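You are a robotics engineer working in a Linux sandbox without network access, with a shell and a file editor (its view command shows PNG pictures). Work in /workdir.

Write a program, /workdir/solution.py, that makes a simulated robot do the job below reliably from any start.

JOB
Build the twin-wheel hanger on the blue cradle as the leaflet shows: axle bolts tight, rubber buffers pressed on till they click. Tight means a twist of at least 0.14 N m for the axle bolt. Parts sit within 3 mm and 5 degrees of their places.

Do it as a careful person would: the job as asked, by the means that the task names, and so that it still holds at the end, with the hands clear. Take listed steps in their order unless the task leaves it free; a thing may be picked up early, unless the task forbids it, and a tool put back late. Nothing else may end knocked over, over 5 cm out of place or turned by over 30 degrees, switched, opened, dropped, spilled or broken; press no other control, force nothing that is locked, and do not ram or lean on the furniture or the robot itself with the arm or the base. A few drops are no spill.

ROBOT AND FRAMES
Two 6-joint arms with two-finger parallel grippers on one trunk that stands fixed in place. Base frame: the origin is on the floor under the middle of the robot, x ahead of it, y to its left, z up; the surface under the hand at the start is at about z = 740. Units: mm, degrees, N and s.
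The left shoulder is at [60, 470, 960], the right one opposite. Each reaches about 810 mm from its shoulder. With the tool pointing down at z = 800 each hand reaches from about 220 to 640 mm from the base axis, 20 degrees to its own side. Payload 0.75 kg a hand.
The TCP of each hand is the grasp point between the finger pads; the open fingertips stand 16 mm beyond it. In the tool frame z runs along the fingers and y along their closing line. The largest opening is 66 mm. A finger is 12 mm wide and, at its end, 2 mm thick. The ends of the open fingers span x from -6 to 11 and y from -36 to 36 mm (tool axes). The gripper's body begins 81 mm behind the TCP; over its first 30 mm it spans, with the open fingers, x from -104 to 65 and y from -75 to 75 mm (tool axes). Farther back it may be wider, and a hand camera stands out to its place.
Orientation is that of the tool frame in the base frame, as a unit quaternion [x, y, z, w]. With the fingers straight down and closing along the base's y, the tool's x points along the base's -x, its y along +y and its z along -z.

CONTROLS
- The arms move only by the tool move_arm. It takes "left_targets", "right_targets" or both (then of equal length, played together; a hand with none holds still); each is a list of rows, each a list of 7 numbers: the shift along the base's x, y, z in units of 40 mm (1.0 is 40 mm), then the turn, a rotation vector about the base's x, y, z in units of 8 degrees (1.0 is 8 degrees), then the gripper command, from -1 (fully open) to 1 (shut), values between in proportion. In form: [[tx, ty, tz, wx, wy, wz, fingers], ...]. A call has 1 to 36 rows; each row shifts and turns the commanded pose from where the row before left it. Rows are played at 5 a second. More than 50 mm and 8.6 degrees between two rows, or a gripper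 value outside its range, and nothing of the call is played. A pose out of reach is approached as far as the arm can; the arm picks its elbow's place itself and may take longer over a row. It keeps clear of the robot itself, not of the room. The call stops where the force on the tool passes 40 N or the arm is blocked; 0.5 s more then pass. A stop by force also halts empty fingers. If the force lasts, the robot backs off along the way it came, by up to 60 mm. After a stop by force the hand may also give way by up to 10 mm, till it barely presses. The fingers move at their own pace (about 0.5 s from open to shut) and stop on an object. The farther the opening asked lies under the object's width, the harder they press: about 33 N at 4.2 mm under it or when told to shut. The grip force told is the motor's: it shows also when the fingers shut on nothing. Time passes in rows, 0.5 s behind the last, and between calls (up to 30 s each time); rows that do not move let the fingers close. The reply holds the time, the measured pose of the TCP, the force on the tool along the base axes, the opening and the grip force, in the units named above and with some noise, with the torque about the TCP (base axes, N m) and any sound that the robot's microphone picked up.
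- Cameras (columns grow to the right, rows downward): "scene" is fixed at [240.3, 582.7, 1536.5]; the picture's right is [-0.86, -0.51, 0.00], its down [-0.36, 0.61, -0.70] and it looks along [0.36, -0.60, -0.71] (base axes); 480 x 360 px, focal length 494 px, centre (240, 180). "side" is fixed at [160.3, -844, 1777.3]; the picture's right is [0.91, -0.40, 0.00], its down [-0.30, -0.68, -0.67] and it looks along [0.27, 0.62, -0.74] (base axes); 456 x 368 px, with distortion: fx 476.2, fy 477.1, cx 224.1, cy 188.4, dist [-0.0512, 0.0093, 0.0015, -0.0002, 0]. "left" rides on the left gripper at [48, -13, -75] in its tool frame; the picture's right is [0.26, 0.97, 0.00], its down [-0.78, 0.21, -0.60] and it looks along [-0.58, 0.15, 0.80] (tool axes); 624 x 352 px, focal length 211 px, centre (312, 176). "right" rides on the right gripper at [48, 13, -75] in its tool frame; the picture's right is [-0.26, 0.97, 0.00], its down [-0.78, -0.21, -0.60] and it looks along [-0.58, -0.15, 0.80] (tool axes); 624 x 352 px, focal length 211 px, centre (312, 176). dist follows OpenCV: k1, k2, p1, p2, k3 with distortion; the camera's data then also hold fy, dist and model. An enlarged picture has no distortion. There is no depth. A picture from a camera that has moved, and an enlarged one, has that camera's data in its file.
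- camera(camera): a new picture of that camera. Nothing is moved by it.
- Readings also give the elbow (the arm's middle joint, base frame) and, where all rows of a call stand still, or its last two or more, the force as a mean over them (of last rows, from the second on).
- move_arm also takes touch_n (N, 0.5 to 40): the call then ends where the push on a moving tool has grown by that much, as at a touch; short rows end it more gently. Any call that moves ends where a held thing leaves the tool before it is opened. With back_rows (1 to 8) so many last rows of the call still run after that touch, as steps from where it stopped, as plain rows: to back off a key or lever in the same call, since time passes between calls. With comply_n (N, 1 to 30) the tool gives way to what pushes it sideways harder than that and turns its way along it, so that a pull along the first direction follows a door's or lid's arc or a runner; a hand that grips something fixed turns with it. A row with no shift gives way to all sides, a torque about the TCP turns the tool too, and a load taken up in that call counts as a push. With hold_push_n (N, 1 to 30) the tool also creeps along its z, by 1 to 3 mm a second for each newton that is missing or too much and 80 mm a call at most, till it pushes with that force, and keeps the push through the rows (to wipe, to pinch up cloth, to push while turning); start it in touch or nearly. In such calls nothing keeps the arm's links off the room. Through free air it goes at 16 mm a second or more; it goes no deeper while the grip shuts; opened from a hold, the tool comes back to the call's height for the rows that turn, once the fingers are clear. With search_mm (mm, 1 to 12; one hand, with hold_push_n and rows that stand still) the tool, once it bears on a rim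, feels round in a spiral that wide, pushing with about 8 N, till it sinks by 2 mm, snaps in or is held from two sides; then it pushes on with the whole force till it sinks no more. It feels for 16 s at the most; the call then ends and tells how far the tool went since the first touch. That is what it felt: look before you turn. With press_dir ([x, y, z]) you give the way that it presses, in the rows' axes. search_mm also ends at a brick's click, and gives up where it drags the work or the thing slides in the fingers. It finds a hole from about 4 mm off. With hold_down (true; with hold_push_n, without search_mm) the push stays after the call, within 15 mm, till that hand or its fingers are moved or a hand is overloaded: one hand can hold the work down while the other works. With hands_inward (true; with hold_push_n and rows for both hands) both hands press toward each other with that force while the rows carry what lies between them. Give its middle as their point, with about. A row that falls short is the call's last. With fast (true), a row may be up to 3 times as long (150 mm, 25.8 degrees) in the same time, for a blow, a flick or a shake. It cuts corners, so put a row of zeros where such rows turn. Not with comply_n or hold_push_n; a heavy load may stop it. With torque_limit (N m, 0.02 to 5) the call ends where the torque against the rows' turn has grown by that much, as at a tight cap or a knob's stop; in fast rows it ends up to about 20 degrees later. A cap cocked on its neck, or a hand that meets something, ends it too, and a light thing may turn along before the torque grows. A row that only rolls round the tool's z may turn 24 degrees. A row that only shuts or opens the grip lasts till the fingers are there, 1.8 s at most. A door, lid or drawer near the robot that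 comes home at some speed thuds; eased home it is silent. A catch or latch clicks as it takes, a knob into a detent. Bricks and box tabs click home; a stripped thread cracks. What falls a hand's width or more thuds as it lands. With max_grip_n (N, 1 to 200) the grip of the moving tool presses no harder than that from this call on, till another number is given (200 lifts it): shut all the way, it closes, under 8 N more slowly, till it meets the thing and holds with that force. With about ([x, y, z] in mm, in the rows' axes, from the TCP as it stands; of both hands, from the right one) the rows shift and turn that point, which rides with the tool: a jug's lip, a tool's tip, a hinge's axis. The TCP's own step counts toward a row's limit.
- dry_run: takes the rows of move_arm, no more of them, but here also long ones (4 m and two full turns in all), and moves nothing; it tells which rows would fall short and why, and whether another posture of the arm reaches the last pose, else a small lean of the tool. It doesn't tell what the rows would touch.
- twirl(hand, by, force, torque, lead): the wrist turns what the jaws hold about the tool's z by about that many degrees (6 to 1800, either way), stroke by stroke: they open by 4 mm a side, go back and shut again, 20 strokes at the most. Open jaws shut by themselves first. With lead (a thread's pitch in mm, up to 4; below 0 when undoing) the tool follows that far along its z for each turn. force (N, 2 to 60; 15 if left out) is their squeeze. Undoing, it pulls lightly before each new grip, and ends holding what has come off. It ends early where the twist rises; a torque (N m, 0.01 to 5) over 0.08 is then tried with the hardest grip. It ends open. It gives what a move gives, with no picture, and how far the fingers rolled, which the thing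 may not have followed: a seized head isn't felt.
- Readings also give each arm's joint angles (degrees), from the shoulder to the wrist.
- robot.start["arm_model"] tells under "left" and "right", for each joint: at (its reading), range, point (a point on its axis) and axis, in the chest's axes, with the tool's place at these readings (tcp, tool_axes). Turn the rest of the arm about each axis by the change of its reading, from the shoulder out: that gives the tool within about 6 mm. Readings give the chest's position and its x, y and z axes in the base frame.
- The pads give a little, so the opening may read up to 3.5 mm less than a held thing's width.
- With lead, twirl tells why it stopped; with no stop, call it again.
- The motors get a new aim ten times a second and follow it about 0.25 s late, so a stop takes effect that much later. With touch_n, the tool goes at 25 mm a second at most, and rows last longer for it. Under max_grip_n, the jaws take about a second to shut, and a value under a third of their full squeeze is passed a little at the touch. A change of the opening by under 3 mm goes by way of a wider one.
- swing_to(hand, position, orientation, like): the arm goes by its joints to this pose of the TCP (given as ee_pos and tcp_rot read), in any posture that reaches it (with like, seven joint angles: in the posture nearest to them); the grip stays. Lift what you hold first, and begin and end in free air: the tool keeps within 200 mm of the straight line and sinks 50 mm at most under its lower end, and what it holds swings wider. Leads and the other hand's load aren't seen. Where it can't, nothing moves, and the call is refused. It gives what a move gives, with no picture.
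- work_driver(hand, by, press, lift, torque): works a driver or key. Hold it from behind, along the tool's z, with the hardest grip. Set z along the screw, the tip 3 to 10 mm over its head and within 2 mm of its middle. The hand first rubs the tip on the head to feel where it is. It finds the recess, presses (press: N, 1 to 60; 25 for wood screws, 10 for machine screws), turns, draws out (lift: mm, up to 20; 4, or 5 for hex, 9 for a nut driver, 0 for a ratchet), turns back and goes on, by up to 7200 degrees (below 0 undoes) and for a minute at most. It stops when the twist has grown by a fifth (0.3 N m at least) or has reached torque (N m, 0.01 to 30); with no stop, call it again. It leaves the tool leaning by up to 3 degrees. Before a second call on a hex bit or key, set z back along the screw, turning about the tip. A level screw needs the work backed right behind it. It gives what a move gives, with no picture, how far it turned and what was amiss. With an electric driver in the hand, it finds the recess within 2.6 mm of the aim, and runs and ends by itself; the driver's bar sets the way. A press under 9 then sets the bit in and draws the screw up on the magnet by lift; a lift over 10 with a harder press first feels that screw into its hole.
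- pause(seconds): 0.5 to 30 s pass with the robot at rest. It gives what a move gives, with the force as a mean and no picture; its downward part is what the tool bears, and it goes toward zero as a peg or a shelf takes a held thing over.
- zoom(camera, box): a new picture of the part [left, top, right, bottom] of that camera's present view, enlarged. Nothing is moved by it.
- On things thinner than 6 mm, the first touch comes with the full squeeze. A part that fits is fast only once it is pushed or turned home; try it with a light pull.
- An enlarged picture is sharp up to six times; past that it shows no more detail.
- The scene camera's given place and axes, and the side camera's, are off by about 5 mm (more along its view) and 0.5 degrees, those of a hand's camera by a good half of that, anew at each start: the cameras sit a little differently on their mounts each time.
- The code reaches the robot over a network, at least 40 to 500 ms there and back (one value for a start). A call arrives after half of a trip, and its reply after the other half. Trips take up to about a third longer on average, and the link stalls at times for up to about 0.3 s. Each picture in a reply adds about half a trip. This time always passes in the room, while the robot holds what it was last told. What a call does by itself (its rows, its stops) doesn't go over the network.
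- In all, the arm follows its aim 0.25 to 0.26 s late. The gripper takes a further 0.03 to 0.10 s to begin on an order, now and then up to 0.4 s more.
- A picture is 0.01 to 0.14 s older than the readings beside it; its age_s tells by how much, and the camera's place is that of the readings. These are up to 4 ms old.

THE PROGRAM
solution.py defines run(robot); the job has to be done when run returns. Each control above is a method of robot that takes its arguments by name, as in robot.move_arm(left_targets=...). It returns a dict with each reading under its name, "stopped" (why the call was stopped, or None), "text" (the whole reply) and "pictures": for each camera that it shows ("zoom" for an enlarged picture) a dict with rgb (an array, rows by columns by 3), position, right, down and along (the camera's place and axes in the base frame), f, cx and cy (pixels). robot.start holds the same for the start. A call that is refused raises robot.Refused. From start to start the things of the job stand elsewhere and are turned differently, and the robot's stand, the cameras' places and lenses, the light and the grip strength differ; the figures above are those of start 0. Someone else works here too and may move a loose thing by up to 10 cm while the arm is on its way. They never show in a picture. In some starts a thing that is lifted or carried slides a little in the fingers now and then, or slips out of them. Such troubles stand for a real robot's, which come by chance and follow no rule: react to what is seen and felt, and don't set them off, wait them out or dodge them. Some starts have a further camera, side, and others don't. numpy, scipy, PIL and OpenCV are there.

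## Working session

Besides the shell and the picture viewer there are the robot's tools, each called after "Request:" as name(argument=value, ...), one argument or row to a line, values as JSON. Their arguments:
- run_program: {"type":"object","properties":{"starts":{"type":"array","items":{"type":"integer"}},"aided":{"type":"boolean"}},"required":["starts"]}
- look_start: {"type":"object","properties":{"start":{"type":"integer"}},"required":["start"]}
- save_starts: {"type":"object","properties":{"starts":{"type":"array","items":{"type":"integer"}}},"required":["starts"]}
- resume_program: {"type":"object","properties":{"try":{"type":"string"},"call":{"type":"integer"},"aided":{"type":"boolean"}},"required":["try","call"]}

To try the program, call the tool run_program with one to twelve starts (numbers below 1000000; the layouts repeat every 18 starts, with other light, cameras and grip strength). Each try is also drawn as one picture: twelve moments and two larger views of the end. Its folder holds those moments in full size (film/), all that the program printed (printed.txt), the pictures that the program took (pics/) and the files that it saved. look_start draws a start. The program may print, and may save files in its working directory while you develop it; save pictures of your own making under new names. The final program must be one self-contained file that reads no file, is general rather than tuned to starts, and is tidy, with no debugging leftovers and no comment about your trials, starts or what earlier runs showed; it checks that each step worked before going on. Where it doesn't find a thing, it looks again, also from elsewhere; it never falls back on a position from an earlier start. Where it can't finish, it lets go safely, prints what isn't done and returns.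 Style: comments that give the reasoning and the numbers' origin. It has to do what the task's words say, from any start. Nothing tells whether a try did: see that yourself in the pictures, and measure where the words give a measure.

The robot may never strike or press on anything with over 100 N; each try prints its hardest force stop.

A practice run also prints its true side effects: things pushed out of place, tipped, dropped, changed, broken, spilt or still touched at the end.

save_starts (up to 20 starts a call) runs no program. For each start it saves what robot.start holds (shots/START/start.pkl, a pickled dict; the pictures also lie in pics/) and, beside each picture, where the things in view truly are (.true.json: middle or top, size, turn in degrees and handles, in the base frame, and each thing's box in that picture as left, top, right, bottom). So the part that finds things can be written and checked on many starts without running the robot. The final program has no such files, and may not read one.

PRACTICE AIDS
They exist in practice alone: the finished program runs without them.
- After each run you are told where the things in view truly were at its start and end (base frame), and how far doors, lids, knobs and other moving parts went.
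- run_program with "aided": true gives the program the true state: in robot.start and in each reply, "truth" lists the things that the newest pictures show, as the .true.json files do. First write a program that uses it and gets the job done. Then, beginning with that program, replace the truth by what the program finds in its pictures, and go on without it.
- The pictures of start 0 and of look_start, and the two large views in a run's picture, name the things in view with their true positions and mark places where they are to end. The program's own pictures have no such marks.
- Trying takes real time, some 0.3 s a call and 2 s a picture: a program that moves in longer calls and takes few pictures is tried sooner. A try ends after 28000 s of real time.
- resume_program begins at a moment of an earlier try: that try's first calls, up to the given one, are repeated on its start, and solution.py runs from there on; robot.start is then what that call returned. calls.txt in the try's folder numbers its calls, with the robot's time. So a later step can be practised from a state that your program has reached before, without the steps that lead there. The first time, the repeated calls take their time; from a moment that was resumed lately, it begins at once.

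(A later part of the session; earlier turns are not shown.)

```bash
cd /workdir && cat src/j_job.py
```

```text
# ----------------------------------------------------------------------------------------------
# The job, in the leaflet's order
# ----------------------------------------------------------------------------------------------

# The height of each part's underside over the frame's when it is home.
SEATS = dict(wheel=PLATE, bush=PLATE, washer=PLATE + 27, bolt=PLATE + 29 - 30.5, buffer=PLATE)
THREAD, PITCH = 3.5, 1.2        # a loose bolt stands this high over its seat, and is tight after three turns


class Job(Hands):
    def __init__(self, robot):
        super().__init__(robot)
        self.obstacles = []     # where the fingertips met something that was not seen
        self.steps = {'find the cradle': self.begin, 'put the frame on its pins': self.place_frame}
        for actions in ([('slide in the {} wheel', self.place_wheel)], [('put in the {} bush', self.place_bush)],
                        [('lay on the {} washer', self.place_washer)],
                        [('put in the {} bolt', self.place_bolt), ('tighten the {} bolt', self.tighten)],
                        [('press on the {} buffer', self.place_buffer)]):
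            for name, side in SIDES.items():
                self.steps.update({words.format(name): partial(action, side) for words, action in actions})

    def seat(self, name, side):
        return self.frame.T @ pose([0, side * (STUD_Y if name == 'buffer' else AXLE_Y), SEATS[name]])

    def seated(self, name, side):
        return next(part for part in self.built if part.name == name and (part.p - self.frame.p)[1] * side > 0)

    def choose(self, name, side):
        """The part that is in a hand already, or else the one nearest to its seat."""
        for arm in self.arms:
            if arm.part:
                return arm.part
        self.search(name)
        parts = [part for part in self.loose if part.name == name]
        if not parts:
            raise Trouble(f'no {name} is to be found')
        return min(parts, key=lambda part: norm(part.p - self.seat(name, side)[:3, 3]))

    def inspect(self, arm, thing, seat):
        """Rises and looks at a thing that was let go at its seat; gives how far it is off (mm)."""
        self.rise(arm)
        thing.T = seat()
        self.locate(arm, thing, seat)
        note(thing.name, 'off', thing.p - seat()[:3, 3])
        return thing.p - seat()[:3, 3]

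    def accept(self, part):
        self.loose.remove(part)
        self.built.append(part)

    def place_frame(self):
        """The frame is lifted onto the cradle by its tail. That grip has neither the reach nor the room to set
        it on the pins, so it is wheeled there by a fork."""
        frame, seat = self.frame, self.cradle.T @ FRAME_SEAT
        for _ in range(7):
            self.search('frame')
            if frame.T is None:
                raise Trouble('the frame is not to be found')
            at_pins = app(frame.T @ inv(FRAME_SEAT), PIVOT) - app(self.cradle.T, PIVOT)
            note('frame', frame.p - seat[:3, 3], rotvec(frame.T[:3, :3]), at_pins)
            if frame.held:
                self.put_away(next(arm for arm in self.arms if arm.part))
            elif norm(at_pins[:2]) < 2 and max(frame.p[2] - seat[2, 3], at_pins[2]) < 2.5 and norm(rotvec(frame.T[:3, :3])) < 3:
                frame.T = level(frame.T, seat[2, 3])
                self.built.append(frame)
                return
            elif self.on_cradle(frame.T):
                self.wheel_frame(seat, True)
            elif self.plan_lift(frame.T, 1.5):
                self.lift_frame()
            else:
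                self.look_over_frame()
                if not self.plan_lift(frame.T, 1.5):
                    self.wheel_frame(self.place_to_lift_from(), False)
        raise Trouble('the frame does not get onto its pins')

    def on_cradle(self, T):
        return (abs(app(inv(self.cradle.T) @ T, [*FRAME_WEIGHT_AT, 0])[:2]) < [90, 122]).all()

    def look_at_frame(self, arm):
        view = self.locate(arm, self.frame)
        if not self.on_cradle(self.frame.T):
            self.measure_rest(view)

    def look_over_frame(self):
        ways = self.room(self.frame).reaches(self.arms, self.frame, self.frame.T)
        if not ways:
            raise Trouble('the frame is out of reach')
        arm, key = min(ways, key=lambda key: ways[key][0])
        self.use(arm)
        self.travel(arm, raised(ways[arm, key][1], 70), FULLY_OPEN)
        self.look_at_frame(arm)

    def plan_lift(self, T, gap):
        """The easiest arm and grip to take the frame from a pose to the cradle, with this gap round the fingers."""
        room, options = self.room(self.frame), []
        for grip in map(tail_grip, (15, 20, 25, 30)):
            sweep = [app(T @ pose([-back, 0, 0]) @ grip, hand_points(opening)[0]) for back, opening in ((6, 46), (0, 46), (0, 38))]
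            if room.gap(np.vstack(sweep), self.frame) > gap and all(norm(app(T @ grip, TIP) - spot) > 10 for spot in self.obstacles):
                options += [(strain(arm, T @ grip) + room.crowding(T @ grip, 46, self.frame) + strain(arm, stage @ grip), arm, grip)
                            for arm in self.arms for stage in self.stages(self.frame)]
        best = min(options, key=lambda option: option[0], default=[np.inf])
        return best[1:] if best[0] < 20 else None

    def place_to_lift_from(self):
        """The nearest pose on the wooden rest that leaves room for the fingers under the tail."""
        steps = np.r_[np.arange(-36, 37, 6), np.arange(48, 200, 16), -np.arange(48, 200, 16)]
        for x, y, turn in sorted(product(steps, steps, (0, 15, -15, 30, -30)), key=lambda move: norm(move[:2]) + 2 * abs(move[2])):
            T = level(self.frame.T, BENCH) @ pose([x, y, 0]) @ about([-30, 0, 0], rz(turn))
            if abs(self.floor(app(T, self.frame.underside), self.frame).max() - BENCH - REST_TOP) < 1:      # on the rest and on nothing else
                T = self.frame_at_rest(T)
                if self.plan_lift(T, 4):
                    note('shift', x, y, turn)
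                    return T
        raise Trouble('there is no way to get the fingers under the frame')

    def lift_frame(self):
        frame, over = self.frame, None
        for _ in range(3):
            plan = self.plan_lift(frame.T, 1.5)
            if not plan:
                return
            arm, grip = plan
            behind = frame.T @ pose([-5, 0, 0]) @ grip
            if over is not None and arm is over[0] and (abs(pose_error(behind, over[1])) < 11).all():
                break
            over = arm, behind
            self.use(arm)
            self.travel(arm, raised(behind, HOVER + 15), FULLY_OPEN)
            self.look_at_frame(arm)
        note('lift', arm.side[0], round(angle(grip[:3, 2], -UP)))
        if self.descend(arm, behind, 46, 14) > 2:
            self.obstacles.append(app(frame.T @ grip, TIP))
            raise Trouble('the fingers do not get down beside the tail of the frame')
        # The fingers push the frame ahead of them, before and after they have centred it, to be sure of the touch.
        for ahead in (2.5, 4.5):
            arm.set_fingers(41)
            for _ in range(3):
                arm.nudge(frame.T @ pose([ahead, 0, 0]) @ grip, TIP)
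            arm.set_fingers(0, max_grip_n=HARDEST)
        frame.T, start = arm.T @ inv(grip), arm.T
        if not 33 < arm.width < 38:
            raise Trouble('the grip on the frame failed')
        self.take_hold(arm, frame, inv(grip))
        try:
            self.rise(arm, 14)
            self.measure_hold(arm, (frame.middle, frame.radius))
            note('hold', pose_error(inv(arm.in_hand), grip, TIP))
            if norm(rotvec((arm.in_hand @ grip)[:3, :3])) > 5:
                raise Trouble('the frame tips in the fingers')
        except Trouble:
            arm.in_hand = inv(grip)
            arm.follow(arm.line(start), 4, push=0)
            self.let_go(arm)
            arm.follow(arm.line(behind), 4, push=0)
            raise

    def wheel_frame(self, goal, onto_pins):
        """Moves the frame like a barrow: a fork is lifted, and the far end of the crossbar slides along, so that
        the grip bears no twist. On the cradle the tail is lifted 7 mm over the pins. On the bench it goes higher,
        or it would drag the rest along."""
        frame, room = self.frame, self.room(self.frame)
        floor, high = (BENCH + CRADLE_TOP, 17) if self.on_cradle(goal) else (BENCH, 36)

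        def tilted(T, side, height=high):
            return level(T, floor) @ about([0, -118 * side, 0], rx(side * height / 118 / RAD))

        def ways(T):
            drag = {side: max(-self.rest.gap(app(tilted(T, side), frame.underside)), 0) if self.rest.T is not None else 0 for side in (1, -1)}
            return {(arm, key): [(cost + strain(arm, tilted(T, key[1][0]) @ inv(T) @ tool)) / 2 + drag[key[1][0]]]
                    for (arm, key), (cost, tool, *_) in room.reaches(self.arms, frame, T).items()}

        here = ways(frame.T)
        cost, arm, key = best_carry(here, ways(goal))
        if cost > 25:       # half the turn, for now
            goal, onto_pins = self.frame_at_rest(goal @ pose(R=rz(heading((inv(goal) @ frame.T)[:, 0]) / 2))), False
            cost, arm, key = best_carry(here, ways(goal))
        if cost == np.inf:
            raise Trouble('the frame is out of reach')
        note('wheel', arm.side[0], key, round(cost, 1))
        self.pick(arm, key, frame)
        tool = lambda T, height=high: tilted(T, key[1][0], height) @ inv(arm.in_hand)
        try:
            arm.load *= 0.7
            up = tool(frame.T)
            arm.follow([*arm.line(up), *arm.line(tool(goal), up)], 8, push=0)
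            if onto_pins:
                for height in (16, 13):
                    self.measure_hold(arm, (frame.middle, frame.radius))
                    arm.settle(tool(goal, height), self.lead_point(arm), 0.7, 5)
                left = arm.lower(tool(goal, 0), self.lead_point(arm), 1.5, 10, PIN_TOP - 4, 25, partial(tool, goal))
                note('left', round(left, 1))
                arm.relax()
            else:
                arm.follow(arm.line(goal @ inv(arm.in_hand)), 5, push=arm.load)
        finally:
            self.let_go(arm)
        self.rise(arm)
        frame.T = goal
        self.look_at_frame(arm)

    def place_wheel(self, side):
        """The wheel is set on the wooden pad, which is as high as the frame's plate, and slid into the fork."""
        wheel, seat = self.choose('wheel', side), lambda: self.seat('wheel', side)
        in_fork = not wheel.held and norm(wheel.p - seat()[:3, 3]) < 43
        arm = self.fetch(wheel, seat(), not in_fork)
        if not in_fork:
            goal = self.bring(arm, lambda: seat() @ pose([-48, 0, 0]), planned=seat())
            arm.lower(raised(goal, -3), self.lead_point(arm), 1.5, 7)
        centred = lambda: pose([*(seat()[:2, 3] - wheel.p[:2]), 0]) @ arm.T
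        try:
            arm.follow(arm.line(centred()), 6, push=1.5)
            self.measure_hold(arm, (wheel.middle, 40))
            arm.settle(centred(), self.lead_point(arm), 0.4, 6)
        finally:        # lifted from under the fork, it would take the frame along
            self.let_go(arm)
        if norm(self.inspect(arm, wheel, seat)[:2]) > 1.5:      # the chamfer of its bore takes up 2.6 mm
            raise Trouble('the wheel is not under the hole of its fork')
        self.accept(wheel)

    def place_bush(self, side):
        """The bush falls the last 3.5 mm, as the fingertips reach under its flange. The fork's hole has less play
        than the arm: a bush that catches on its rim is let go, and its chamfer leads it in from 1.9 mm off."""
        bush, over = self.choose('bush', side), lambda: raised(self.seat('bush', side), 3.5)
        entry = FORK_TOP - PLATE - 3.5
        for _ in range(3):
            in_fork = not bush.held and norm((bush.p - over()[:3, 3])[:2]) < 5 and bush.p[2] < over()[2, 3] + entry - 3
            arm = self.fetch(bush, over(), not in_fork)
            goal = self.tool_for(arm, over(), arm.T) if in_fork else self.bring(arm, over, entry, watched=True)
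            point = self.lead_point(arm)
            left = arm.lower(goal, point, 1.5, 5, entry - 10)
            if left < entry - 4.5:      # through the fork: now it pushes the wheel into line
                arm.lower(goal, point, 1.5, 9, entry - 10)
            else:
                arm.settle(raised(goal, min(left, entry)), point, 0.9, 6)
                note('rim', round(left - entry, 1), pose_error(goal, arm.T, point)[:3])
                if norm(pose_error(goal, arm.T, point)[:2]) > 1.3:
                    raise Trouble('the bush does not get over its hole')
                arm.relax()
            self.let_go(arm)
            self.rise(arm)
            height = self.find_standing(arm, bush, side, (0, 9, 17, 23))
            if height is None:
                self.forget(bush)
                raise Trouble('the bush does not stand in its hole')
            if height < 3:
                bush.T = level(bush.T, self.seat('bush', side)[2, 3])
                return self.accept(bush)
        raise Trouble('the bush does not go down')

    def place_washer(self, side):
        """A washer is as wide as the flange under it: a light squeeze on both brings them into line."""
        washer, bush = self.choose('washer', side), self.seated('bush', side)
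        seat = lambda: pose([*app(bush.T, 27 * UP)[:2], self.seat('washer', side)[2, 3]])
        tips_at = lambda height: raised(goal, seat()[2, 3] + height - self.fingertip_height(arm, goal))
        off = washer.p - seat()[:3, 3]
        if washer.held or norm(off) > 8:
            arm = self.fetch(washer, seat())
            goal = self.bring(arm, seat, 2.0)
            arm.lower(tips_at(0.5), self.lead_point(arm), 1.0, 6)
            arm.settle(tips_at(0.5), self.lead_point(arm), 0.6, 3)
            self.let_go(arm, 4)
            arm.lower(tips_at(-2.5), TIP, 1.5, 8)
        else:       # it lies off the middle: the fingers have to close along that line
            poses = [(10 * (1 - (T[:2, 1] @ unit(off[:2])) ** 2), T) for key, _, poses in grips(washer, seat()) if key[1] == 'top' for _, T in poses]
            (_, goal, opening), arm = min(((self.room().easiest(arm, poses, 26, washer), arm) for arm in self.arms), key=lambda way: way[0][0])
            if goal is None:
                raise Trouble('the washer is out of reach')
            self.use(arm)
            self.travel(arm, raised(goal, HOVER), FULLY_OPEN)
            self.locate(arm, washer)
            self.descend(arm, tips_at(-2.5), opening)
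        arm.set_fingers(0, max_grip_n=6)
        self.let_go(arm)
        if norm(self.inspect(arm, washer, seat)[:2]) > 1.6:      # the bush's chamfer takes up 1.8 mm
            raise Trouble('the washer is not in line with its bush')
        self.accept(washer)

    def place_bolt(self, side):
        """The tip is aimed at the washer's hole, and from there on at the thread."""
        bolt, washer = self.choose('bolt', side), self.seated('washer', side)
        loose = lambda: raised(self.seat('bolt', side), THREAD)
        arm = self.fetch(bolt, raised(loose(), 14))
        entry = SEATS['washer'] + washer.height - SEATS['bolt'] - THREAD
        goal = self.bring(arm, lambda: pose([*washer.p[:2], loose()[2, 3]]), entry, watched=True, beside=washer)
        point = self.lead_point(arm)
        arm.lower(raised(goal, entry - 3.5), point, 0.8, 6, patience=25)
        goal = self.tool_for(arm, loose(), goal)
        arm.lower(raised(goal, max(washer.p[2] + 4 - self.fingertip_height(arm, goal), 1)), point, 2.0, 8, patience=15)
        note('bolt in', bolt.p - loose()[:3, 3])
        if bolt.p[2] > loose()[2, 3] + entry - 8:       # so deep in, it falls the rest of the way
            raise Trouble('the bolt does not go in')
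        self.let_go(arm)
        self.rise(arm)
        bolt.T = loose()
        if self.find_standing(arm, bolt, side) is None:
            self.forget(bolt)
            raise Trouble('the bolt does not stand in its bush')
        self.accept(bolt)

    def find_standing(self, arm, part, side, heights=(0.5, THREAD)):
        """Measures a bush or a bolt that stands in a fork at about one of these heights over its seat; gives that
        height, or None if it is not there. The second look is from a little higher, where it glints differently."""
        bolt = part.name == 'bolt'
        for again in (False, True):
            if again:
                self.step_back(arm)
            view = self.sight(arm, (app(self.seat(part.name, side), (part.grip + np.mean(heights)) * UP), 20 + np.ptp(heights) / 2))
            seat, start, options = self.seat(part.name, side), view.T, []
            for height, yaw in product(heights, (0, 20, 40) if bolt else [0]):
                part.T, view.T = raised(seat, height) @ pose(R=rz(yaw)), start
                tilt = 0.6 + height / 6
                freedom = Freedom(part, [0.8, 0.8, 1.5, tilt, tilt, 7 * bolt], pose(app(self.frame.T, [0, side * AXLE_Y, FORK_TOP])))
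                options.append((fit(view, [part], [freedom, Freedom(view, view.doubt)], self.known)[part][0] - height / 300, part.T))
            share, part.T = max(options, key=lambda option: option[0])
            note('stands', part.name, round(share, 2), part.p - seat[:3, 3])
            if share > (0.45 if bolt else 0.58):
                return part.p[2] - seat[2, 3]

    def plan_strokes(self, bolt):
        """The arm, the lean and the first azimuth with which a stroke of 60 degrees round a bolt is easiest."""
        room, options = self.room(), []
        for arm, lean, first in product(self.arms, range(10, 55, 5), range(-90, 150, 10)):
            poses = [head_grip(bolt, lean, first - turn) for turn in (0, 30, 60)]
            cost = sum(strain(arm, T) for T in poses)
            if cost < np.inf:
                options.append((cost + sum(room.crowding(T, 34, bolt) for T in poses), arm, lean, first))
        best = min(options, key=lambda option: option[0], default=[np.inf])
        if best[0] == np.inf:
            raise Trouble('the bolt is out of reach')
        return best

    def tighten(self, side):
        """The leaning hand swings round the bolt in strokes of 60 degrees, from one pair of flats to the next.

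        Once the bolt is tight, the head's corners prise the fingers apart. Against the hardest grip that takes
        about 0.3 N m, twice what is asked, and the thread bears it."""
        bolt = self.seated('bolt', side)
        cost, arm, lean, first = self.plan_strokes(bolt)
        tool = partial(head_grip, bolt, lean)
        arc = lambda start, end: [arm.joints(tool(azimuth)) for azimuth in np.linspace(start, end, 13)[1:]]
        note('turn', arm.side[0], lean, first, round(cost, 1))
        self.use(arm)
        self.travel(arm, raised(tool(first - 30), HOVER), FULLY_OPEN)
        height = self.find_standing(arm, bolt, side)
        if height is None:
            raise Trouble('the head of the bolt is not to be made out')
        start = first - (first - heading(bolt.T[:, 0]) - 30) % 60       # here the fingers face two flats
        arm.follow(arm.line(raised(tool(start), HOVER)))
        self.descend(arm, tool(start), 34)
        arm.set_fingers(0, max_grip_n=HARDEST)
        flats, twists = 18.6, [0.0, 0.0]        # the flats are 19 mm apart, and the pads give
        for stroke in range(28):
            # Near its seat the bolt is felt in short steps, so that the fingers never ride over the corners.
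            near, azimuth = min(height, THREAD) - stroke * PITCH / 6 < 1.3, start
            while azimuth > first - 60:
                step = 60 if not near else 15 if twists[-1] < np.median(twists) + 0.07 and arm.width < flats + 0.3 else 6
                arm.follow(arc(azimuth, max(azimuth - step, first - 60)), 40, 0, bool(azimuth == start), push=2)
                if not 15 < arm.width < 23:
                    raise Trouble('the fingers have lost the head of the bolt')
                idle, azimuth, flats = np.median(twists), azimuth - step, min(flats, arm.width)
                twists.append(arm.twist)
                if min(twists[-2:]) > idle + 0.2 or (arm.width > flats + 0.9 and arm.twist > idle + 0.004 * arm.squeeze):
                    note('tight', stroke, arm.width, idle, twists[-5:], arm.squeeze)
                    self.let_go(arm, 6)
                    self.rise(arm)
                    height = self.find_standing(arm, bolt, side)
                    if height is None or height > THREAD / 2 + 0.3:
                        raise Trouble('the bolt is stiff, but its head is not seen on the washer')
                    return
            arm.follow(arc(first - 60, first), 40, 34, True)
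            start = first
        raise Trouble('the bolt does not get tight')

    def place_buffer(self, side):
        buffer, seat = self.choose('buffer', side), lambda: self.seat('buffer', side)
        entry = STUD_TOP - PLATE
        on_stud = not buffer.held and norm(buffer.p - seat()[:3, 3]) < entry
        arm = self.fetch(buffer, seat(), not on_stud)
        arm.clicked = False
        if not on_stud:
            goal = self.bring(arm, seat, entry, watched=True)
            if arm.lower(raised(goal, entry - 5), self.lead_point(arm), 1.0, 10, 2, 35) > 2.5:
                raise Trouble('the buffer does not go onto its stud')
        try:
            for push in (4, 6, 9, 12, 16, 20):
                if not arm.clicked:
                    down = np.clip(buffer.p[2] - seat()[2, 3], 0, 3.5) + 0.5
                    arm.follow(arm.line(raised(arm.T, -down)), 2, push=push)
            note('buffer', arm.clicked, push, buffer.p - seat()[:3, 3])
            arm.relax()
            # The bolts have turned the frame to the end of its play; the buffer is a handle to set it straight.
            straighten = about(app(self.cradle.T, PIVOT), rz(-heading(self.frame.T[:, 0])))
            arm.settle(straighten @ arm.T, TIP, 1.0, 6)
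            for thing in self.built:
                thing.T = straighten @ thing.T
        finally:        # pulled up, it would take the frame along
            self.let_go(arm)
        off = self.inspect(arm, buffer, seat)
        note('yaw', heading(self.frame.T[:, 0]))
        if norm(off) > 3 or not (arm.clicked or on_stud):      # after two pushes of 20 N it can't go further
            raise Trouble('the buffer has not clicked home')
        self.accept(buffer)


def run(robot):
    job, troubles = Job(robot), (Trouble, robot.Refused, np.linalg.LinAlgError)
    left, tries = list(job.steps), 0
    while left and tries < 7:
        try:
            if tries and job.cradle.T is not None:
                job.recover()
            job.steps[left[0]]()
            mark(job, left[0])
            left, tries = left[1:], 0
        except troubles as trouble:
            print(f'{left[0]}: {trouble}')
            tries += 1
    for arm in job.arms:
        for action in ([lambda arm: job.recover()] if left else []) + [lambda arm: arm.part and job.put_away(arm), job.park]:
            try:
                action(arm)
            except troubles as trouble:
                print(trouble)
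    print('Not done: ' + '; '.join(left) if left else 'The hanger is built.')
```

```bash
cd /workdir && cat src/i_hands.py src/e_arm.py
```

```text
# ----------------------------------------------------------------------------------------------
# Handling: measuring from close by, picking up and setting down
# ----------------------------------------------------------------------------------------------

WEIGHT = dict(frame=4.7, wheel=0.4, bush=0.15, washer=0.05, bolt=0.35, buffer=0.05)     # N, from their sizes
HARDEST = 200
SQUEEZE = dict(frame=HARDEST, wheel=15, bush=15, washer=12, bolt=25, buffer=15)         # N
PIVOT = np.array([np.mean(PINS), 0, 0])     # on the cradle; the frame has some 2 degrees of play about it


class Hands(Bench):
    # ---- measuring ----

    def sight(self, arm, spot, hiding=()):
        """A view, with the arm measured against the cradle and the hanger as far as they are in it."""
        view = arm.look(spot)
        start = view.T = arm.model(view.q) @ arm.mount
        arm.believe(view, arm.camera_doubt(view.q))
        before = [thing.T for thing in self.built]
        camera = Freedom([view, arm.part] if arm.part else view, arm.camera_doubt(view.q))
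        play = [Freedom(self.built, [0.3, 0.3, 0, 0, 0, 1], self.cradle.T @ pose(PIVOT))] if self.built else []
        found = fit(view, [self.cradle, *self.built[:1]], [camera, *play], [*self.known, *hiding]).values()
        count = sum(n for _, n in found)
        if count < 60 or sum(share * n for share, n in found) < FOUND * count:
            view.T, camera.doubt = start, arm.camera_doubt(view.q)
            for thing, T in zip(self.built, before):
                thing.T = T
        view.doubt = camera.doubt + np.diag([0.3] * 3 + [0.1] * 3) ** 2
        arm.believe(view, view.doubt)
        return view

    def step_back(self, arm):
        arm.follow(arm.line(pose([-12, 12 * SIDES[arm.side], 20]) @ arm.T), 15)

    def locate(self, arm, thing, seat=None):
        """Measures a thing from close by, and if need be from a little higher, where it glints differently.
        If it isn't about where it was, it has to be looked for anew."""
        lying = angle(thing.T[:3, 2], UP) > 45
        for again in (False, True):
            if again:
                self.step_back(arm)
            view = self.sight(arm, (thing.middle, thing.radius + 10))
            start, was = view.T, seat() if seat else thing.T
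            for wider in (1, 2.5):
                view.T, thing.T = start, was
                rest = 0.5 * wider ** (1 + lying)       # what has fallen may lie on other things
                sigma = wider * np.r_[3, 3, 2, 2, 2, 2] if thing is self.frame else [2.5 * wider, 2.5 * wider, rest, rest, rest, 5 * wider * lying]
                share, count = fit(view, [thing], [Freedom(thing, sigma, pose(thing.middle)), Freedom(view, view.doubt)], self.known)[thing]
                if share > (0.45 if thing.name == 'bolt' and wider == 1 else 0.58) and count > 25:
                    arm.believe(view, view.doubt)
                    return view
            thing.T = was
        self.forget(thing)
        raise Trouble(f'the {thing.name} is not where it was expected')

    def post_watcher(self, arm, place):
        """Takes the other hand to where it sees a place from the side, well clear of this one."""
        other = self.arms[1 - self.arms.index(arm)]
        way = unit((place - other.shoulder) * [1, 1, 0])
        self.travel(other, pose((place - 235 * way) * [1, 1, 0] + (BENCH + 125) * UP, tool_axes(heading(way), 20)), FULLY_OPEN)
        return other

    def measure_hold(self, arm, spot, watcher=None):
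        """Measures the arm and how the thing sits in its fingers; gives the views. The thing turns most easily
        about their closing line, and may have slid."""
        self.check_grip(arm)
        part, views = arm.part, [self.sight(watcher, spot, make_fingers(arm.width, arm.T))] if watcher else []
        views.append(self.sight(arm, spot))
        options, watched_from = [], views[0].T
        pads = arm.T @ pose(TIP - [0, 0, 4])
        for slid, turned in [(1, 0), (3.5, 0)] + [(2, turned) for turned in (15, -15, 30, -30) if watcher]:
            part.T, views[0].T = pads @ pose(R=ry(turned)) @ inv(pads) @ arm.T @ arm.in_hand, watched_from
            freedom = Freedom(part, [1.5 * slid, 0.6, 1.5 * slid, 1.5, 3 * slid, 1.5], pads)
            share, count = fit(views, [part], [freedom] + [Freedom(view, view.doubt) for view in views[:-1]],
                               self.known + make_fingers(arm.width, arm.T))[part]
            options.append(((share - 0.08 * (slid > 1)) * (count > 15), part.T))
            if options[-1][0] > 0.78:
                break
        share, T = max(options, key=lambda option: option[0])
        if share > 0.4:
            arm.in_hand = inv(arm.T) @ T
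        arm.carry_along()
        if share <= 0.4:
            raise Trouble(f'the {part.name} is not to be seen in the hand')
        return views

    # ---- picking up ----

    def descend(self, arm, goal, opening, over=6.0):
        """From the height of a look, takes the open fingers down round a thing; the last stretch goes by feel.
        Tells how far they stay short."""
        arm.follow(arm.line(raised(goal, over + 1), raised(goal, HOVER)), 10, opening)
        arm.settle(raised(goal, over), TIP, 1.0, 3)
        return arm.lower(goal, TIP, 2.0, 10)

    def take_hold(self, arm, thing, in_hand):
        arm.part, arm.in_hand, thing.held = thing, in_hand, True
        arm.load, arm.held_width, arm.source, arm.troubles = WEIGHT[thing.name], arm.width, thing.T, 0

    def pick(self, arm, key, thing):
        """Grips a thing where it lies. If a look from close by shows it elsewhere, the hand goes there and looks again."""
        self.use(arm)
        over = None
        for _ in range(3):
            way = self.room(thing).reaches([arm], thing, thing.T, [(arm, key)]).get((arm, key))
            if not way:
                raise Trouble(f'the {thing.name} is out of reach')
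            _, goal, opening, width = way
            if over is not None and (abs(pose_error(goal, over)) < 10).all():
                break
            over = goal
            self.travel(arm, raised(goal, HOVER), FULLY_OPEN)
            self.locate(arm, thing)
        self.failed.append(goal)
        self.descend(arm, goal, opening)
        arm.set_fingers(0, max_grip_n=SQUEEZE[thing.name])
        if not width - 5.5 < arm.width < width + 2:
            raise Trouble(f'the grip on the {thing.name} failed')
        self.failed.pop()
        # The closing fingers push the thing to the middle between them, and turn it square to them.
        hold = inv(arm.T) @ thing.T
        if thing is self.frame:
            square, point = turn_onto(hold[:3, 1] * np.sign(hold[1, 1]), [0, 1, 0]), FORK_GRIP * [1, key[1][0], 1]
        elif key[1] == 'pinch':
            square, point = turn_onto(hold[:3, 2] * np.sign(hold[1, 2]), [0, 1, 0]), thing.grip * UP
        else:
            square, point = turn_onto(hold[:3, 2], hold[:3, 2] * [1, 0, 1]), (22 if key[1] == 'shank' else thing.grip) * UP
        point = app(hold, point)
        self.take_hold(arm, thing, pose([0, -point[1], 0]) @ about(point, square) @ hold)

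    def stages(self, thing):
        """Free places on the cradle where a thing can be set down for a new grip, each 2 mm over its floor."""
        if thing is self.frame:     # on both pads, with its tail beside the pins
            places = [pose([17, 55 * side, PLATE]) for side in (1, -1)]
        elif thing.name == 'wheel':
            places = [pose([-10, 50 * side, PLATE]) for side in (1, -1)]
        else:
            ways = [(0, 0)] if thing.name != 'bolt' else []
            if thing.name == 'bolt' or angle(thing.T[:3, 2], UP) > 135:      # what stands on its head is laid down first
                ways += [(tilt, yaw) for tilt in thing.rests if 0 < tilt < 180 for yaw in range(0, 360, 45)]
            places = [pose([-65, 65 * side, 0]) @ thing.resting(*way) for side in (1, -1) for way in ways]
        places = [raised(self.cradle.T @ place, CRADLE_TOP + 2) for place in places]
        return [T for T in places if all(norm(app(T, thing.centre) - part.middle) > 50 for part in self.loose if part is not thing)]

    def plan(self, thing, seat, stages):
        """The arm and grip that take a thing to its seat. Where no one grip serves well at both ends, they take
        it to a stage instead. Costs up to 7 are easy; a stage costs 4."""
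        room = self.room(thing)
        here, there = (room.reaches(self.arms, thing, T) for T in (thing.T, seat))
        best = *best_carry(here, there), None
        for stage in stages:
            if best[0] > 7 and (abs(pose_error(stage, thing.T)) > 15).any():
                between = room.reaches(self.arms, thing, stage, {*here, *there})
                cost, arm, key = best_carry(here, between)
                cost += min(best_carry(between, there)[0], 25) + 4
                best = min(best, (cost, arm, key, stage), key=lambda plan: plan[0])
        return best

    def fetch(self, thing, seat, may_lift=True):
        """Grips a thing so that it can be put on its seat; gives the arm."""
        for _ in range(4):
            if thing.held:
                return next(arm for arm in self.arms if arm.part is thing)
            cost, arm, key, stage = self.plan(thing, seat, self.stages(thing) if may_lift else [])
            note(thing.name, arm and arm.side[0], key, round(cost, 1), 'stage' * (stage is not None))
            if arm is None:
                break
            self.pick(arm, key, thing)
            if stage is not None:
                self.set_down(arm, stage)
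        raise Trouble(f'there is no way to grip the {thing.name}')

    # ---- carrying and setting down ----

    def check_grip(self, arm):
        if arm.width < arm.held_width - 3:
            raise Trouble(f'the {arm.part.name} has slipped from the fingers')

    def tool_for(self, arm, target, like):
        """The tool pose that gives the held thing this pose. A round part only needs its axis to be right."""
        R = target[:3, :3]
        if arm.part is not self.frame:
            R = turn_onto((like @ arm.in_hand)[:3, 2], R[:, 2]) @ (like @ arm.in_hand)[:3, :3]
        return pose(target[:3, 3], R) @ inv(arm.in_hand)

    def easiest_hold(self, arm, target):
        """The cost and the tool pose of the easiest way to hold the thing in a pose; a round one may be spun."""
        poses = [target @ pose(R=rz(spin)) @ inv(arm.in_hand) for spin in ([0] if arm.part is self.frame else range(0, 360, 5))]
        cost, goal, _ = self.room().easiest(arm, [(0, T) for T in poses], arm.width, arm.part)
        return (cost, goal) if goal is not None else min(((strain(arm, T) + 50, T) for T in poses), key=lambda option: option[0])

    def carry(self, arm, target, height, planned=None):
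        """Takes the held thing to a height over a pose, holding it as is easiest in the planned pose."""
        cost, goal = self.easiest_hold(arm, target if planned is None else planned)
        if cost == np.inf:
            raise Trouble(f'the {arm.part.name} is held so that it does not reach its place')
        goal = self.tool_for(arm, target, goal)
        self.use(arm)
        self.rise(arm, 25)      # slowly, for it may stand on a peg
        self.travel(arm, raised(goal, height))
        return goal

    def bring(self, arm, target, entry=0.0, planned=None, watched=False, beside=None):
        """Brings the held thing to 3 mm over a pose's entry, measured from close by; gives the tool pose at the
        target. That is a function, as it may be known better after each look. The hand's own camera can't tell
        a long part's tilt, so the other hand may watch; it also measures a loose part beside the target."""
        part = arm.part
        goal = self.carry(arm, target(), entry + HOVER, planned)
        self.measure_hold(arm, (part.middle - HOVER / 2 * UP, part.radius + HOVER / 2))
        watcher = None
        for look in range(4):
            goal = self.tool_for(arm, target(), goal)
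            if not allowed(arm.joints(raised(goal, entry))):
                raise Trouble(f'the {part.name} has turned in the fingers')
            if look and (abs(pose_error(raised(goal, entry + 10), arm.T)) < [6, 6, 8, 5, 5, 5]).all():
                break
            arm.follow(arm.line(raised(goal, entry + 10)), 8)
            watcher = watcher or watched and self.post_watcher(arm, part.p)
            views = self.measure_hold(arm, (part.middle - 8 * UP, part.radius + 12), watcher)
            if beside:
                was, scene = beside.T, self.known + make_fingers(arm.width, arm.T)
                if fit(views, [beside], [Freedom(beside, [1.5, 1.5, 0.3, 0, 0, 0])], scene)[beside][0] < 0.45:
                    beside.T = was
        else:
            raise Trouble(f'the {part.name} does not keep still in the fingers')
        point = self.lead_point(arm)
        for height in (7, 4):
            arm.nudge(raised(goal, entry + height), point)
        arm.settle(raised(goal, entry + 3), point)
        return goal

    def lead_point(self, arm):
        """The point of the held thing that has to be most exact, in the tool's frame."""
        return app(arm.in_hand, PIVOT - [FRAME_SEAT[0, 3], 0, 0] if arm.part is self.frame else [0, 0, 0])

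    def fingertip_height(self, arm, tool):
        return app(tool, hand_points(arm.width)[0])[:, 2].min()

    def let_go(self, arm, room=5.0):
        part, arm.part, arm.load = arm.part, None, 0.0
        if part:
            part.held = False
        arm.set_fingers(arm.width + 2 + 2 * room)

    def rise(self, arm, height=HOVER):
        arm.follow(arm.line(raised(arm.T, height)), 10)

    def set_down(self, arm, stage):
        """By feel; the next grip begins with a look anyway."""
        part = arm.part
        goal = self.carry(arm, stage, 10)
        self.check_grip(arm)
        arm.lower(raised(goal, -12), app(arm.in_hand, part.centre), 2.0, 8)
        part.T = pose([*part.p[:2], stage[2, 3] - 2], stage[:3, :3])
        arm.part = None
        part.held = False
        self.let_go(arm)
        self.rise(arm)

    def put_away(self, arm):
        part = arm.part
        places = self.stages(part) + [raised(arm.source, 2)] * (part.name in ('wheel', 'bolt'))
        if not places:
            raise Trouble(f'there is no room to set the {part.name} down')
        self.set_down(arm, min(places, key=lambda place: self.easiest_hold(arm, place)[0]))

    def recover(self):
        """After trouble: makes each arm's command known again and takes its hand clear. A thing that is still
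        held gets one more try with the same grip, and is then set down."""
        for arm in self.arms:
            arm.swing(arm.q)
            part = arm.part
            if not part or arm.width < arm.held_width - 3:
                self.let_go(arm)
                if part:
                    self.forget(part)
            if arm.T[2, 3] < CARRY_HEIGHT + 30:
                self.rise(arm)
< truncated lines 281-320 >
... elbow-up joint angles for a tool pose given from the shoulder; out of reach the arm is straight."""
    wrist = T[:3, 3] - HAND * T[:3, 2]
    d, slope = norm(wrist), angle(UP, wrist)
    a, b = (np.degrees(np.arccos(np.clip((m * m + d * d - n * n) / (2 * m * d), -1, 1)))
            for m, n in ((UPPER_ARM, FOREARM), (FOREARM, UPPER_ARM)))
    M = (rz(heading(wrist)) @ ry(slope + b)).T @ T[:3, :3]
    return np.array([heading(wrist), slope - a - KINK, a + b + KINK, heading(M[:, 2]), angle(UP, M[:, 2]), heading([-M[2, 0], M[2, 1]])])


def tool_axes(azimuth, lean):
    """Fingers down, closing level, their tips swung by lean toward the azimuth; the camera is behind them."""
    return rz(azimuth) @ ry(180 - lean)


def pose_error(wanted, actual, point=(0, 0, 0)):
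    return np.r_[app(wanted, point) - app(actual, point), rotvec(wanted[:3, :3] @ actual[:3, :3].T)]


class Trouble(Exception):
    """Something did not go as planned; the step may be tried again."""


class Arm:
    """One arm, moved by true poses.

    Two errors lie between a command and the truth. The joints lag behind their aims by their sag and by a
    band of friction: both are learnt from the readings (lag) and added to each command. The readings are
    off by joint offsets, which the hand's camera measures (offsets, shift), and by a small rest that holds
    only near the last picture (local)."""

    def __init__(self, robot, side):
        self.robot, self.side = robot, side
        self.shoulder = np.round(robot.start['chest position']) + [60, 470 * SIDES[side], 0]
        self.offsets, self.shift, self.local = np.zeros(6), np.zeros(3), np.eye(4)
        # All places are counted from the cradle, so the shift and the waist also take up the error of its first guess.
        askew = np.r_[1, np.zeros(5), np.cross(UP, self.shoulder - [500, 0, 0]) * RAD]
        self.model_doubt = np.diag([0.7, 0.6, 0.6, 2, 1.2, 2.5, 15, 15, 2]) ** 2 + 1.5 ** 2 * np.outer(askew, askew)
        self.lag = np.r_[np.zeros(6), 0.22, 0.85, 0.36, 0.12, 0.05, 0.3]
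        self.lag_doubt = np.diag(np.r_[0.1, 0.4, 0.4, 0.3, 0.3, 0.3, 0.08, 0.12, 0.12, 0.06, 0.04, 0.08]) ** 2
        self.way, self.opening, self.load = np.zeros(6), FULLY_OPEN, 0.0
        self.part = self.in_hand = self.source = self.aim = self.grey = None
        self.held_width, self.troubles, self.clicked = 0.0, 0, False
        self.take(robot.start)
        self.mount = inv(self.read) @ Picture(robot.start['pictures'][side]).read

    # ---- readings and the model ----

    def take(self, reply):
        self.read = pose(reply[self.side + '_ee_pos'], Rotation.from_quat(reply[self.side + '_tcp_rot']).as_matrix())
        self.q = joints_for(pose(-self.shoulder) @ self.read)
        self.width, self.squeeze = reply[self.side + '_gripper_width'], reply[self.side + '_finger_force']
        self.twist = reply[self.side + '_moment'][2]
        self.clicked |= any(line.startswith('heard') and ('snap' in line or 'click' in line) for line in reply['text'].splitlines())
        self.carry_along()

    def carry_along(self):
        if self.part:
            self.part.T = self.T @ self.in_hand

    def model(self, q):
        return pose(self.shoulder + self.shift) @ chain(q + self.offsets)[2]

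    @property
    def T(self):
        return self.local @ self.model(self.q)

    def joints(self, T):
        return joints_for(pose(-self.shoulder - self.shift) @ inv(self.local) @ T) - self.offsets

    def sag(self, q, push=0.0):
        """How far the aims must lie from the joints to bear the arm and its load, and to push down (N)."""
        points, axes, T = chain(q)
        elbow, wrist = points[2], points[3]
        # Weights in N with their places and the number of joints that bear them.
        weights = ((6.0, elbow * 2 / 3, 2), (5.6, (elbow + wrist) / 2, 3), (7.5, app(T, [-20, 0, -100]), 6),
                   (self.load - push, app(T, [0, 0, 10]), 6))
        return SOFTNESS * sum(w / 1000 * (np.cross(p - points, UP) * axes).sum(1) * (np.arange(6) < n) for w, p, n in weights)

    def aim_for(self, q, push=0.0):
        return q + self.sag(q, push) + self.lag[:6] + self.way * self.lag[6:]

    def learn_lag(self, travelled):
        """A Kalman step on the joints that were at an edge of their band. Aims jitter by 0.7 mm and 0.25 degrees."""
        self.lag_doubt[:6, :6] += np.diag([0.3, 1, 1, 1, 1, 1]) * 0.2 ** 2 * min(0.02 + travelled / 150, 1)
        use = (abs(self.way) == 1) | (np.arange(6) >= 3)
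        to_joints = np.linalg.inv(jacobian(self.q))
        noise = to_joints @ np.diag([0.7] * 3 + [0.25] * 3) ** 2 @ to_joints.T + 0.07 ** 2 * np.eye(6)
        H = np.c_[np.eye(6), np.diag(self.way)][use]
        gain = self.lag_doubt @ H.T @ np.linalg.inv(H @ self.lag_doubt @ H.T + noise[use][:, use])
        self.lag += gain @ np.clip(self.aim - self.aim_for(self.q), -1, 1)[use]
        self.lag_doubt -= gain @ H @ self.lag_doubt

    # ---- commands ----

    def swing(self, q):
        """Goes to these joints by an absolute command; rows are relative, so this tells where the aim is."""
        aim = np.clip(q, LOWEST - 3, HIGHEST + 1) + self.sag(q) + self.lag[:6]
        T = pose(self.shoulder) @ chain(aim)[2]
        like = np.insert(aim * ([-1, 1, 1, -1, 1, -1] if self.side == 'left' else 1), 2, 0)
        self.take(self.robot.swing_to(hand=self.side, position=T[:3, 3].tolist(), like=like.tolist(),
                                      orientation=Rotation.from_matrix(T[:3, :3]).as_quat().tolist()))
        self.aim, self.way = aim, np.zeros(6)

    def play(self, aims, **options):
        """Plays a row for each aim (more if it is too long for one)."""
        poses, rows = [chain(u)[2] for u in [self.aim, *aims]], []
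        for a, b in zip(poses, poses[1:]):
            step = pose_error(b, a)
            n = int(max(norm(step[:3]) / 48, norm(step[3:]) / 8.4)) + 1
            rows += [[*(step[:3] / n / 40).tolist(), *(step[3:] / n / 8).tolist(), float(1 - 2 * self.opening / FULLY_OPEN)]] * n
        self.aim = aims[-1]
        for i in range(0, len(rows), 36):
            reply = self.robot.move_arm(**{self.side + '_targets': rows[i:i + 36]}, **options)
            self.take(reply)
            if reply['stopped']:
                raise Trouble(f"the {self.side} arm was {reply['stopped']}")

    def aims_along(self, path, push=0.0):
        """Aims that take the joints along a path; each is put at the edge of its band that it moves toward."""
        aims, rest = [], self.q.copy()
        for q in path:
            moving = abs(q - rest) > 0.08
            self.way, rest = np.where(moving, np.sign(q - rest), self.way), np.where(moving, q, rest)
            aims.append(self.aim_for(q, push))
        return aims

    def follow(self, path, speed=40.0, opening=None, fingers_first=False, push=None):
        """Along a path of joint angles at up to speed mm a row, easing out so that nothing overshoots.
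        With a push (N, downward) the tool is in touch with something; otherwise it has to arrive."""
        path = np.array([self.q, *path])
        if abs(np.diff(path, axis=0)).max() > 90:
            raise Trouble(f'the {self.side} wrist would have to turn over on its way')
        poses = [chain(q)[2] for q in path]
        steps = [pose_error(b, a) for a, b in zip(poses, poses[1:])]
        length = np.cumsum([0] + [max(norm(s[:3]), 5 * norm(s[3:]), 4.5 * abs(d).max(), 1e-6) for s, d in zip(steps, np.diff(path, axis=0))])
        marks, step = [length[-1]], min(speed, 5.0)
        while marks[0] > 1.3 * step:
            marks.insert(0, marks[0] - step)
            step = min(speed, 2.5 * step)
        self.opening = self.opening if opening is None else opening
        aims = self.aims_along(np.array([np.interp(marks, length, joint) for joint in path.T]).T, push or 0)
        self.play([self.aim] * fingers_first + aims + aims[-1:] * int(length[-1] > 40))
        if push is None:
            short = pose_error(chain(path[-1])[2], chain(self.q)[2])
            if norm(short[:3]) > 18 or norm(short[3:]) > 5:     # three times what the joints' friction explains
                raise Trouble(f'the {self.side} arm did not get where it was sent')
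            self.learn_lag(length[-1])

    def line(self, goal, start=None):
        """Joint angles along the straight way to a pose."""
        start = self.T if start is None else start
        step = pose_error(goal, start)
        n = int(max(norm(step[:3]) / 10, norm(step[3:]) / 4)) + 1
        return [self.joints(pose(start[:3, 3] + step[:3] * s, rot(step[3:] * s) @ start[:3, :3])) for s in np.arange(1, n + 1) / n]

    def nudge(self, goal, point, planned=0.0):
        """One small step that brings a point of the tool toward its goal; gives the shift that was commanded.

        Each mm of command adds jitter, so the step is kept close to the planned one, and a joint doesn't turn
        back across its band for a small gain: the others make up for it, at the price of up to 1.5 degrees."""
        error = pose_error(goal, self.T, point)
        scale = np.array([0.2, 0.2, 0.4] + [1.5 if norm(error[3:]) < 1.5 else 0.12] * 3)
        moving, turning_back = np.array([100, 30, 30, 60, 80, 8]), np.array([60, 150, 100, 0, 0, 8])
        A, error, options = jacobian(self.q, point) / scale[:, None], error / scale, []
        for free in product((True, False), repeat=4):
            free = np.r_[free[:3], True, True, free[3]]
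            B = A * free
            step = np.linalg.solve(B.T @ B + np.diag(moving), B.T @ error + moving * planned * free)
            options.append((((B @ step - error) ** 2 + moving * (step - planned) ** 2 + turning_back * (step * self.way < 0)).sum(), step))
        step = min(options, key=lambda option: option[0])[1]
        way = np.where(abs(step) > [0, 0, 0, 0.05, 0.03, 0], np.sign(step), self.way)
        aim, self.way = self.aim + (way - self.way) * self.lag[6:], way
        lead = aim - self.aim_for(self.q)
        step = np.clip(step, np.minimum(-WIND_UP - lead, 0), np.maximum(WIND_UP - lead, 0))
        self.play([aim + step])
        return jacobian(self.q, point)[:3] @ step

    def settle(self, goal, point, within=0.5, tries=4):
        for _ in range(tries):
            error = pose_error(goal, self.T, point)
            if norm(error[:2]) < within and abs(error[2]) < 1.2 and norm(error[3:]) < 2:
                break
            self.nudge(goal, point)

    def lower(self, goal, point, step=1.5, give=8.0, guided=-np.inf, patience=0, way=None):
        """Takes a point of the tool straight down to its goal, and tells how high over that it ends.

        The arm is soft, so a touch shows as a command that runs ahead of the tool: give (mm) of that, 2 to 3 N,
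        ends it. With patience it first feels round for a hole in so many steps of a spiral. Under the height
        guided, the hole leads the way and nothing is corrected sideways. A way gives the pose for each height."""
        ahead, felt, way = 0.0, 0, way or partial(raised, goal)
        for _ in range(80 + patience):
            error = pose_error(goal, self.T, point)[:3]
            height, touching = -error[2], ahead > give
            if height < 0.4 or (touching and (felt >= patience or height < guided)):
                break
            felt += touching
            aside = -error * [1, 1, 0] if height < guided else 0.06 * felt * rz(35 * felt)[:, 0]
            down = 0 if touching else min(step, max(height / 2, 0.6))
            commanded = self.nudge(pose(aside) @ way(height - down), point, self.joints(way(height - down)) - self.joints(way(height)))
            ahead = max(ahead - commanded[2] - height - pose_error(goal, self.T, point)[2], 0)
        return -pose_error(goal, self.T, point)[2]

    def relax(self):
        """Puts each aim in the middle of its band: the arm stays where it is and presses on nothing."""
        self.way = np.zeros(6)
        self.play([self.aim_for(self.q)])

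    def set_fingers(self, opening, **options):
        self.opening = min(opening, FULLY_OPEN)
        self.play([self.aim] * 2, **options)

    # ---- the hand's camera ----

    def look(self, *spots):
        """A picture, and an enlarged one of each spot (centre, radius)."""
        view = View(Picture(self.robot.camera(camera=self.side)['pictures'][self.side]), self.T @ self.mount)
        view.q, view.grey, view.fingers = self.q, self.grey, make_fingers(self.width, inv(self.mount))
        view.mask_fingers(view.pictures[0])
        for centre, radius in spots:
            self.enlarge(view, centre, radius)
        return view

    def enlarge(self, view, centre, radius):
        wide = view.pictures[0]
        depth = max(app(inv(view.T), centre)[2], 20)
        half = wide.size / 2 * np.clip(2.3 * radius * wide.f / depth / wide.size[1], 1 / 6, 0.8)     # sharp up to six times
        middle = np.clip(view.project(centre), half, wide.size - half)
        reply = self.robot.zoom(camera=self.side, box=np.r_[middle - half, middle + half].tolist())
        view.pictures.append(Picture(reply['pictures']['zoom']))
        view.mask_fingers(view.pictures[-1])

    def find_mount(self, view):
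        """The camera sits some mm off its given place on the hand: the fingers in its pictures tell where."""
        self.enlarge(view, app(self.T, [0, 0, 8]), 48)
        fingers, seen = make_fingers(self.width, np.eye(4)), View(view.pictures[0], self.mount.copy())
        seen.pictures = view.pictures
        for finger in fingers:
            finger.held = True
        found = fit(seen, fingers, [Freedom(seen, [3, 3, 3, 0.25, 0.25, 0.25])])
        if min(share for share, _ in found.values()) < 0.5:
            raise Trouble(f'the {self.side} fingers are not to be made out')
        self.mount, view.T, view.fingers = seen.T, self.T @ seen.T, make_fingers(self.width, inv(seen.T))
        for picture in view.pictures:
            view.mask_fingers(picture)

    def sighting_jacobian(self, q):
        return np.c_[jacobian(q + self.offsets, self.mount[:3, 3]), np.eye(6, 3)]

    def camera_doubt(self, q):
        """How far the camera may be off the model: by its own doubt, and by 1 mm and 0.3 degrees that it can't explain."""
        H = self.sighting_jacobian(q)
        return H @ self.model_doubt @ H.T + np.diag([1.0] * 3 + [0.3] * 3) ** 2

    def believe(self, view, doubt):
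        """A Kalman step on the model; and from here on the tool is taken to be where this fitted view puts it."""
        H = self.sighting_jacobian(view.q)
        before = self.camera_doubt(view.q)
        gain = self.model_doubt @ H.T @ np.linalg.inv(before)
        step = gain @ pose_error(view.T, self.model(view.q) @ self.mount)
        self.offsets, self.shift = self.offsets + step[:6], self.shift + step[6:]
        self.model_doubt = self.model_doubt - gain @ (before - doubt) @ gain.T
        self.local = view.T @ inv(self.mount) @ inv(self.model(view.q))
        self.carry_along()
```

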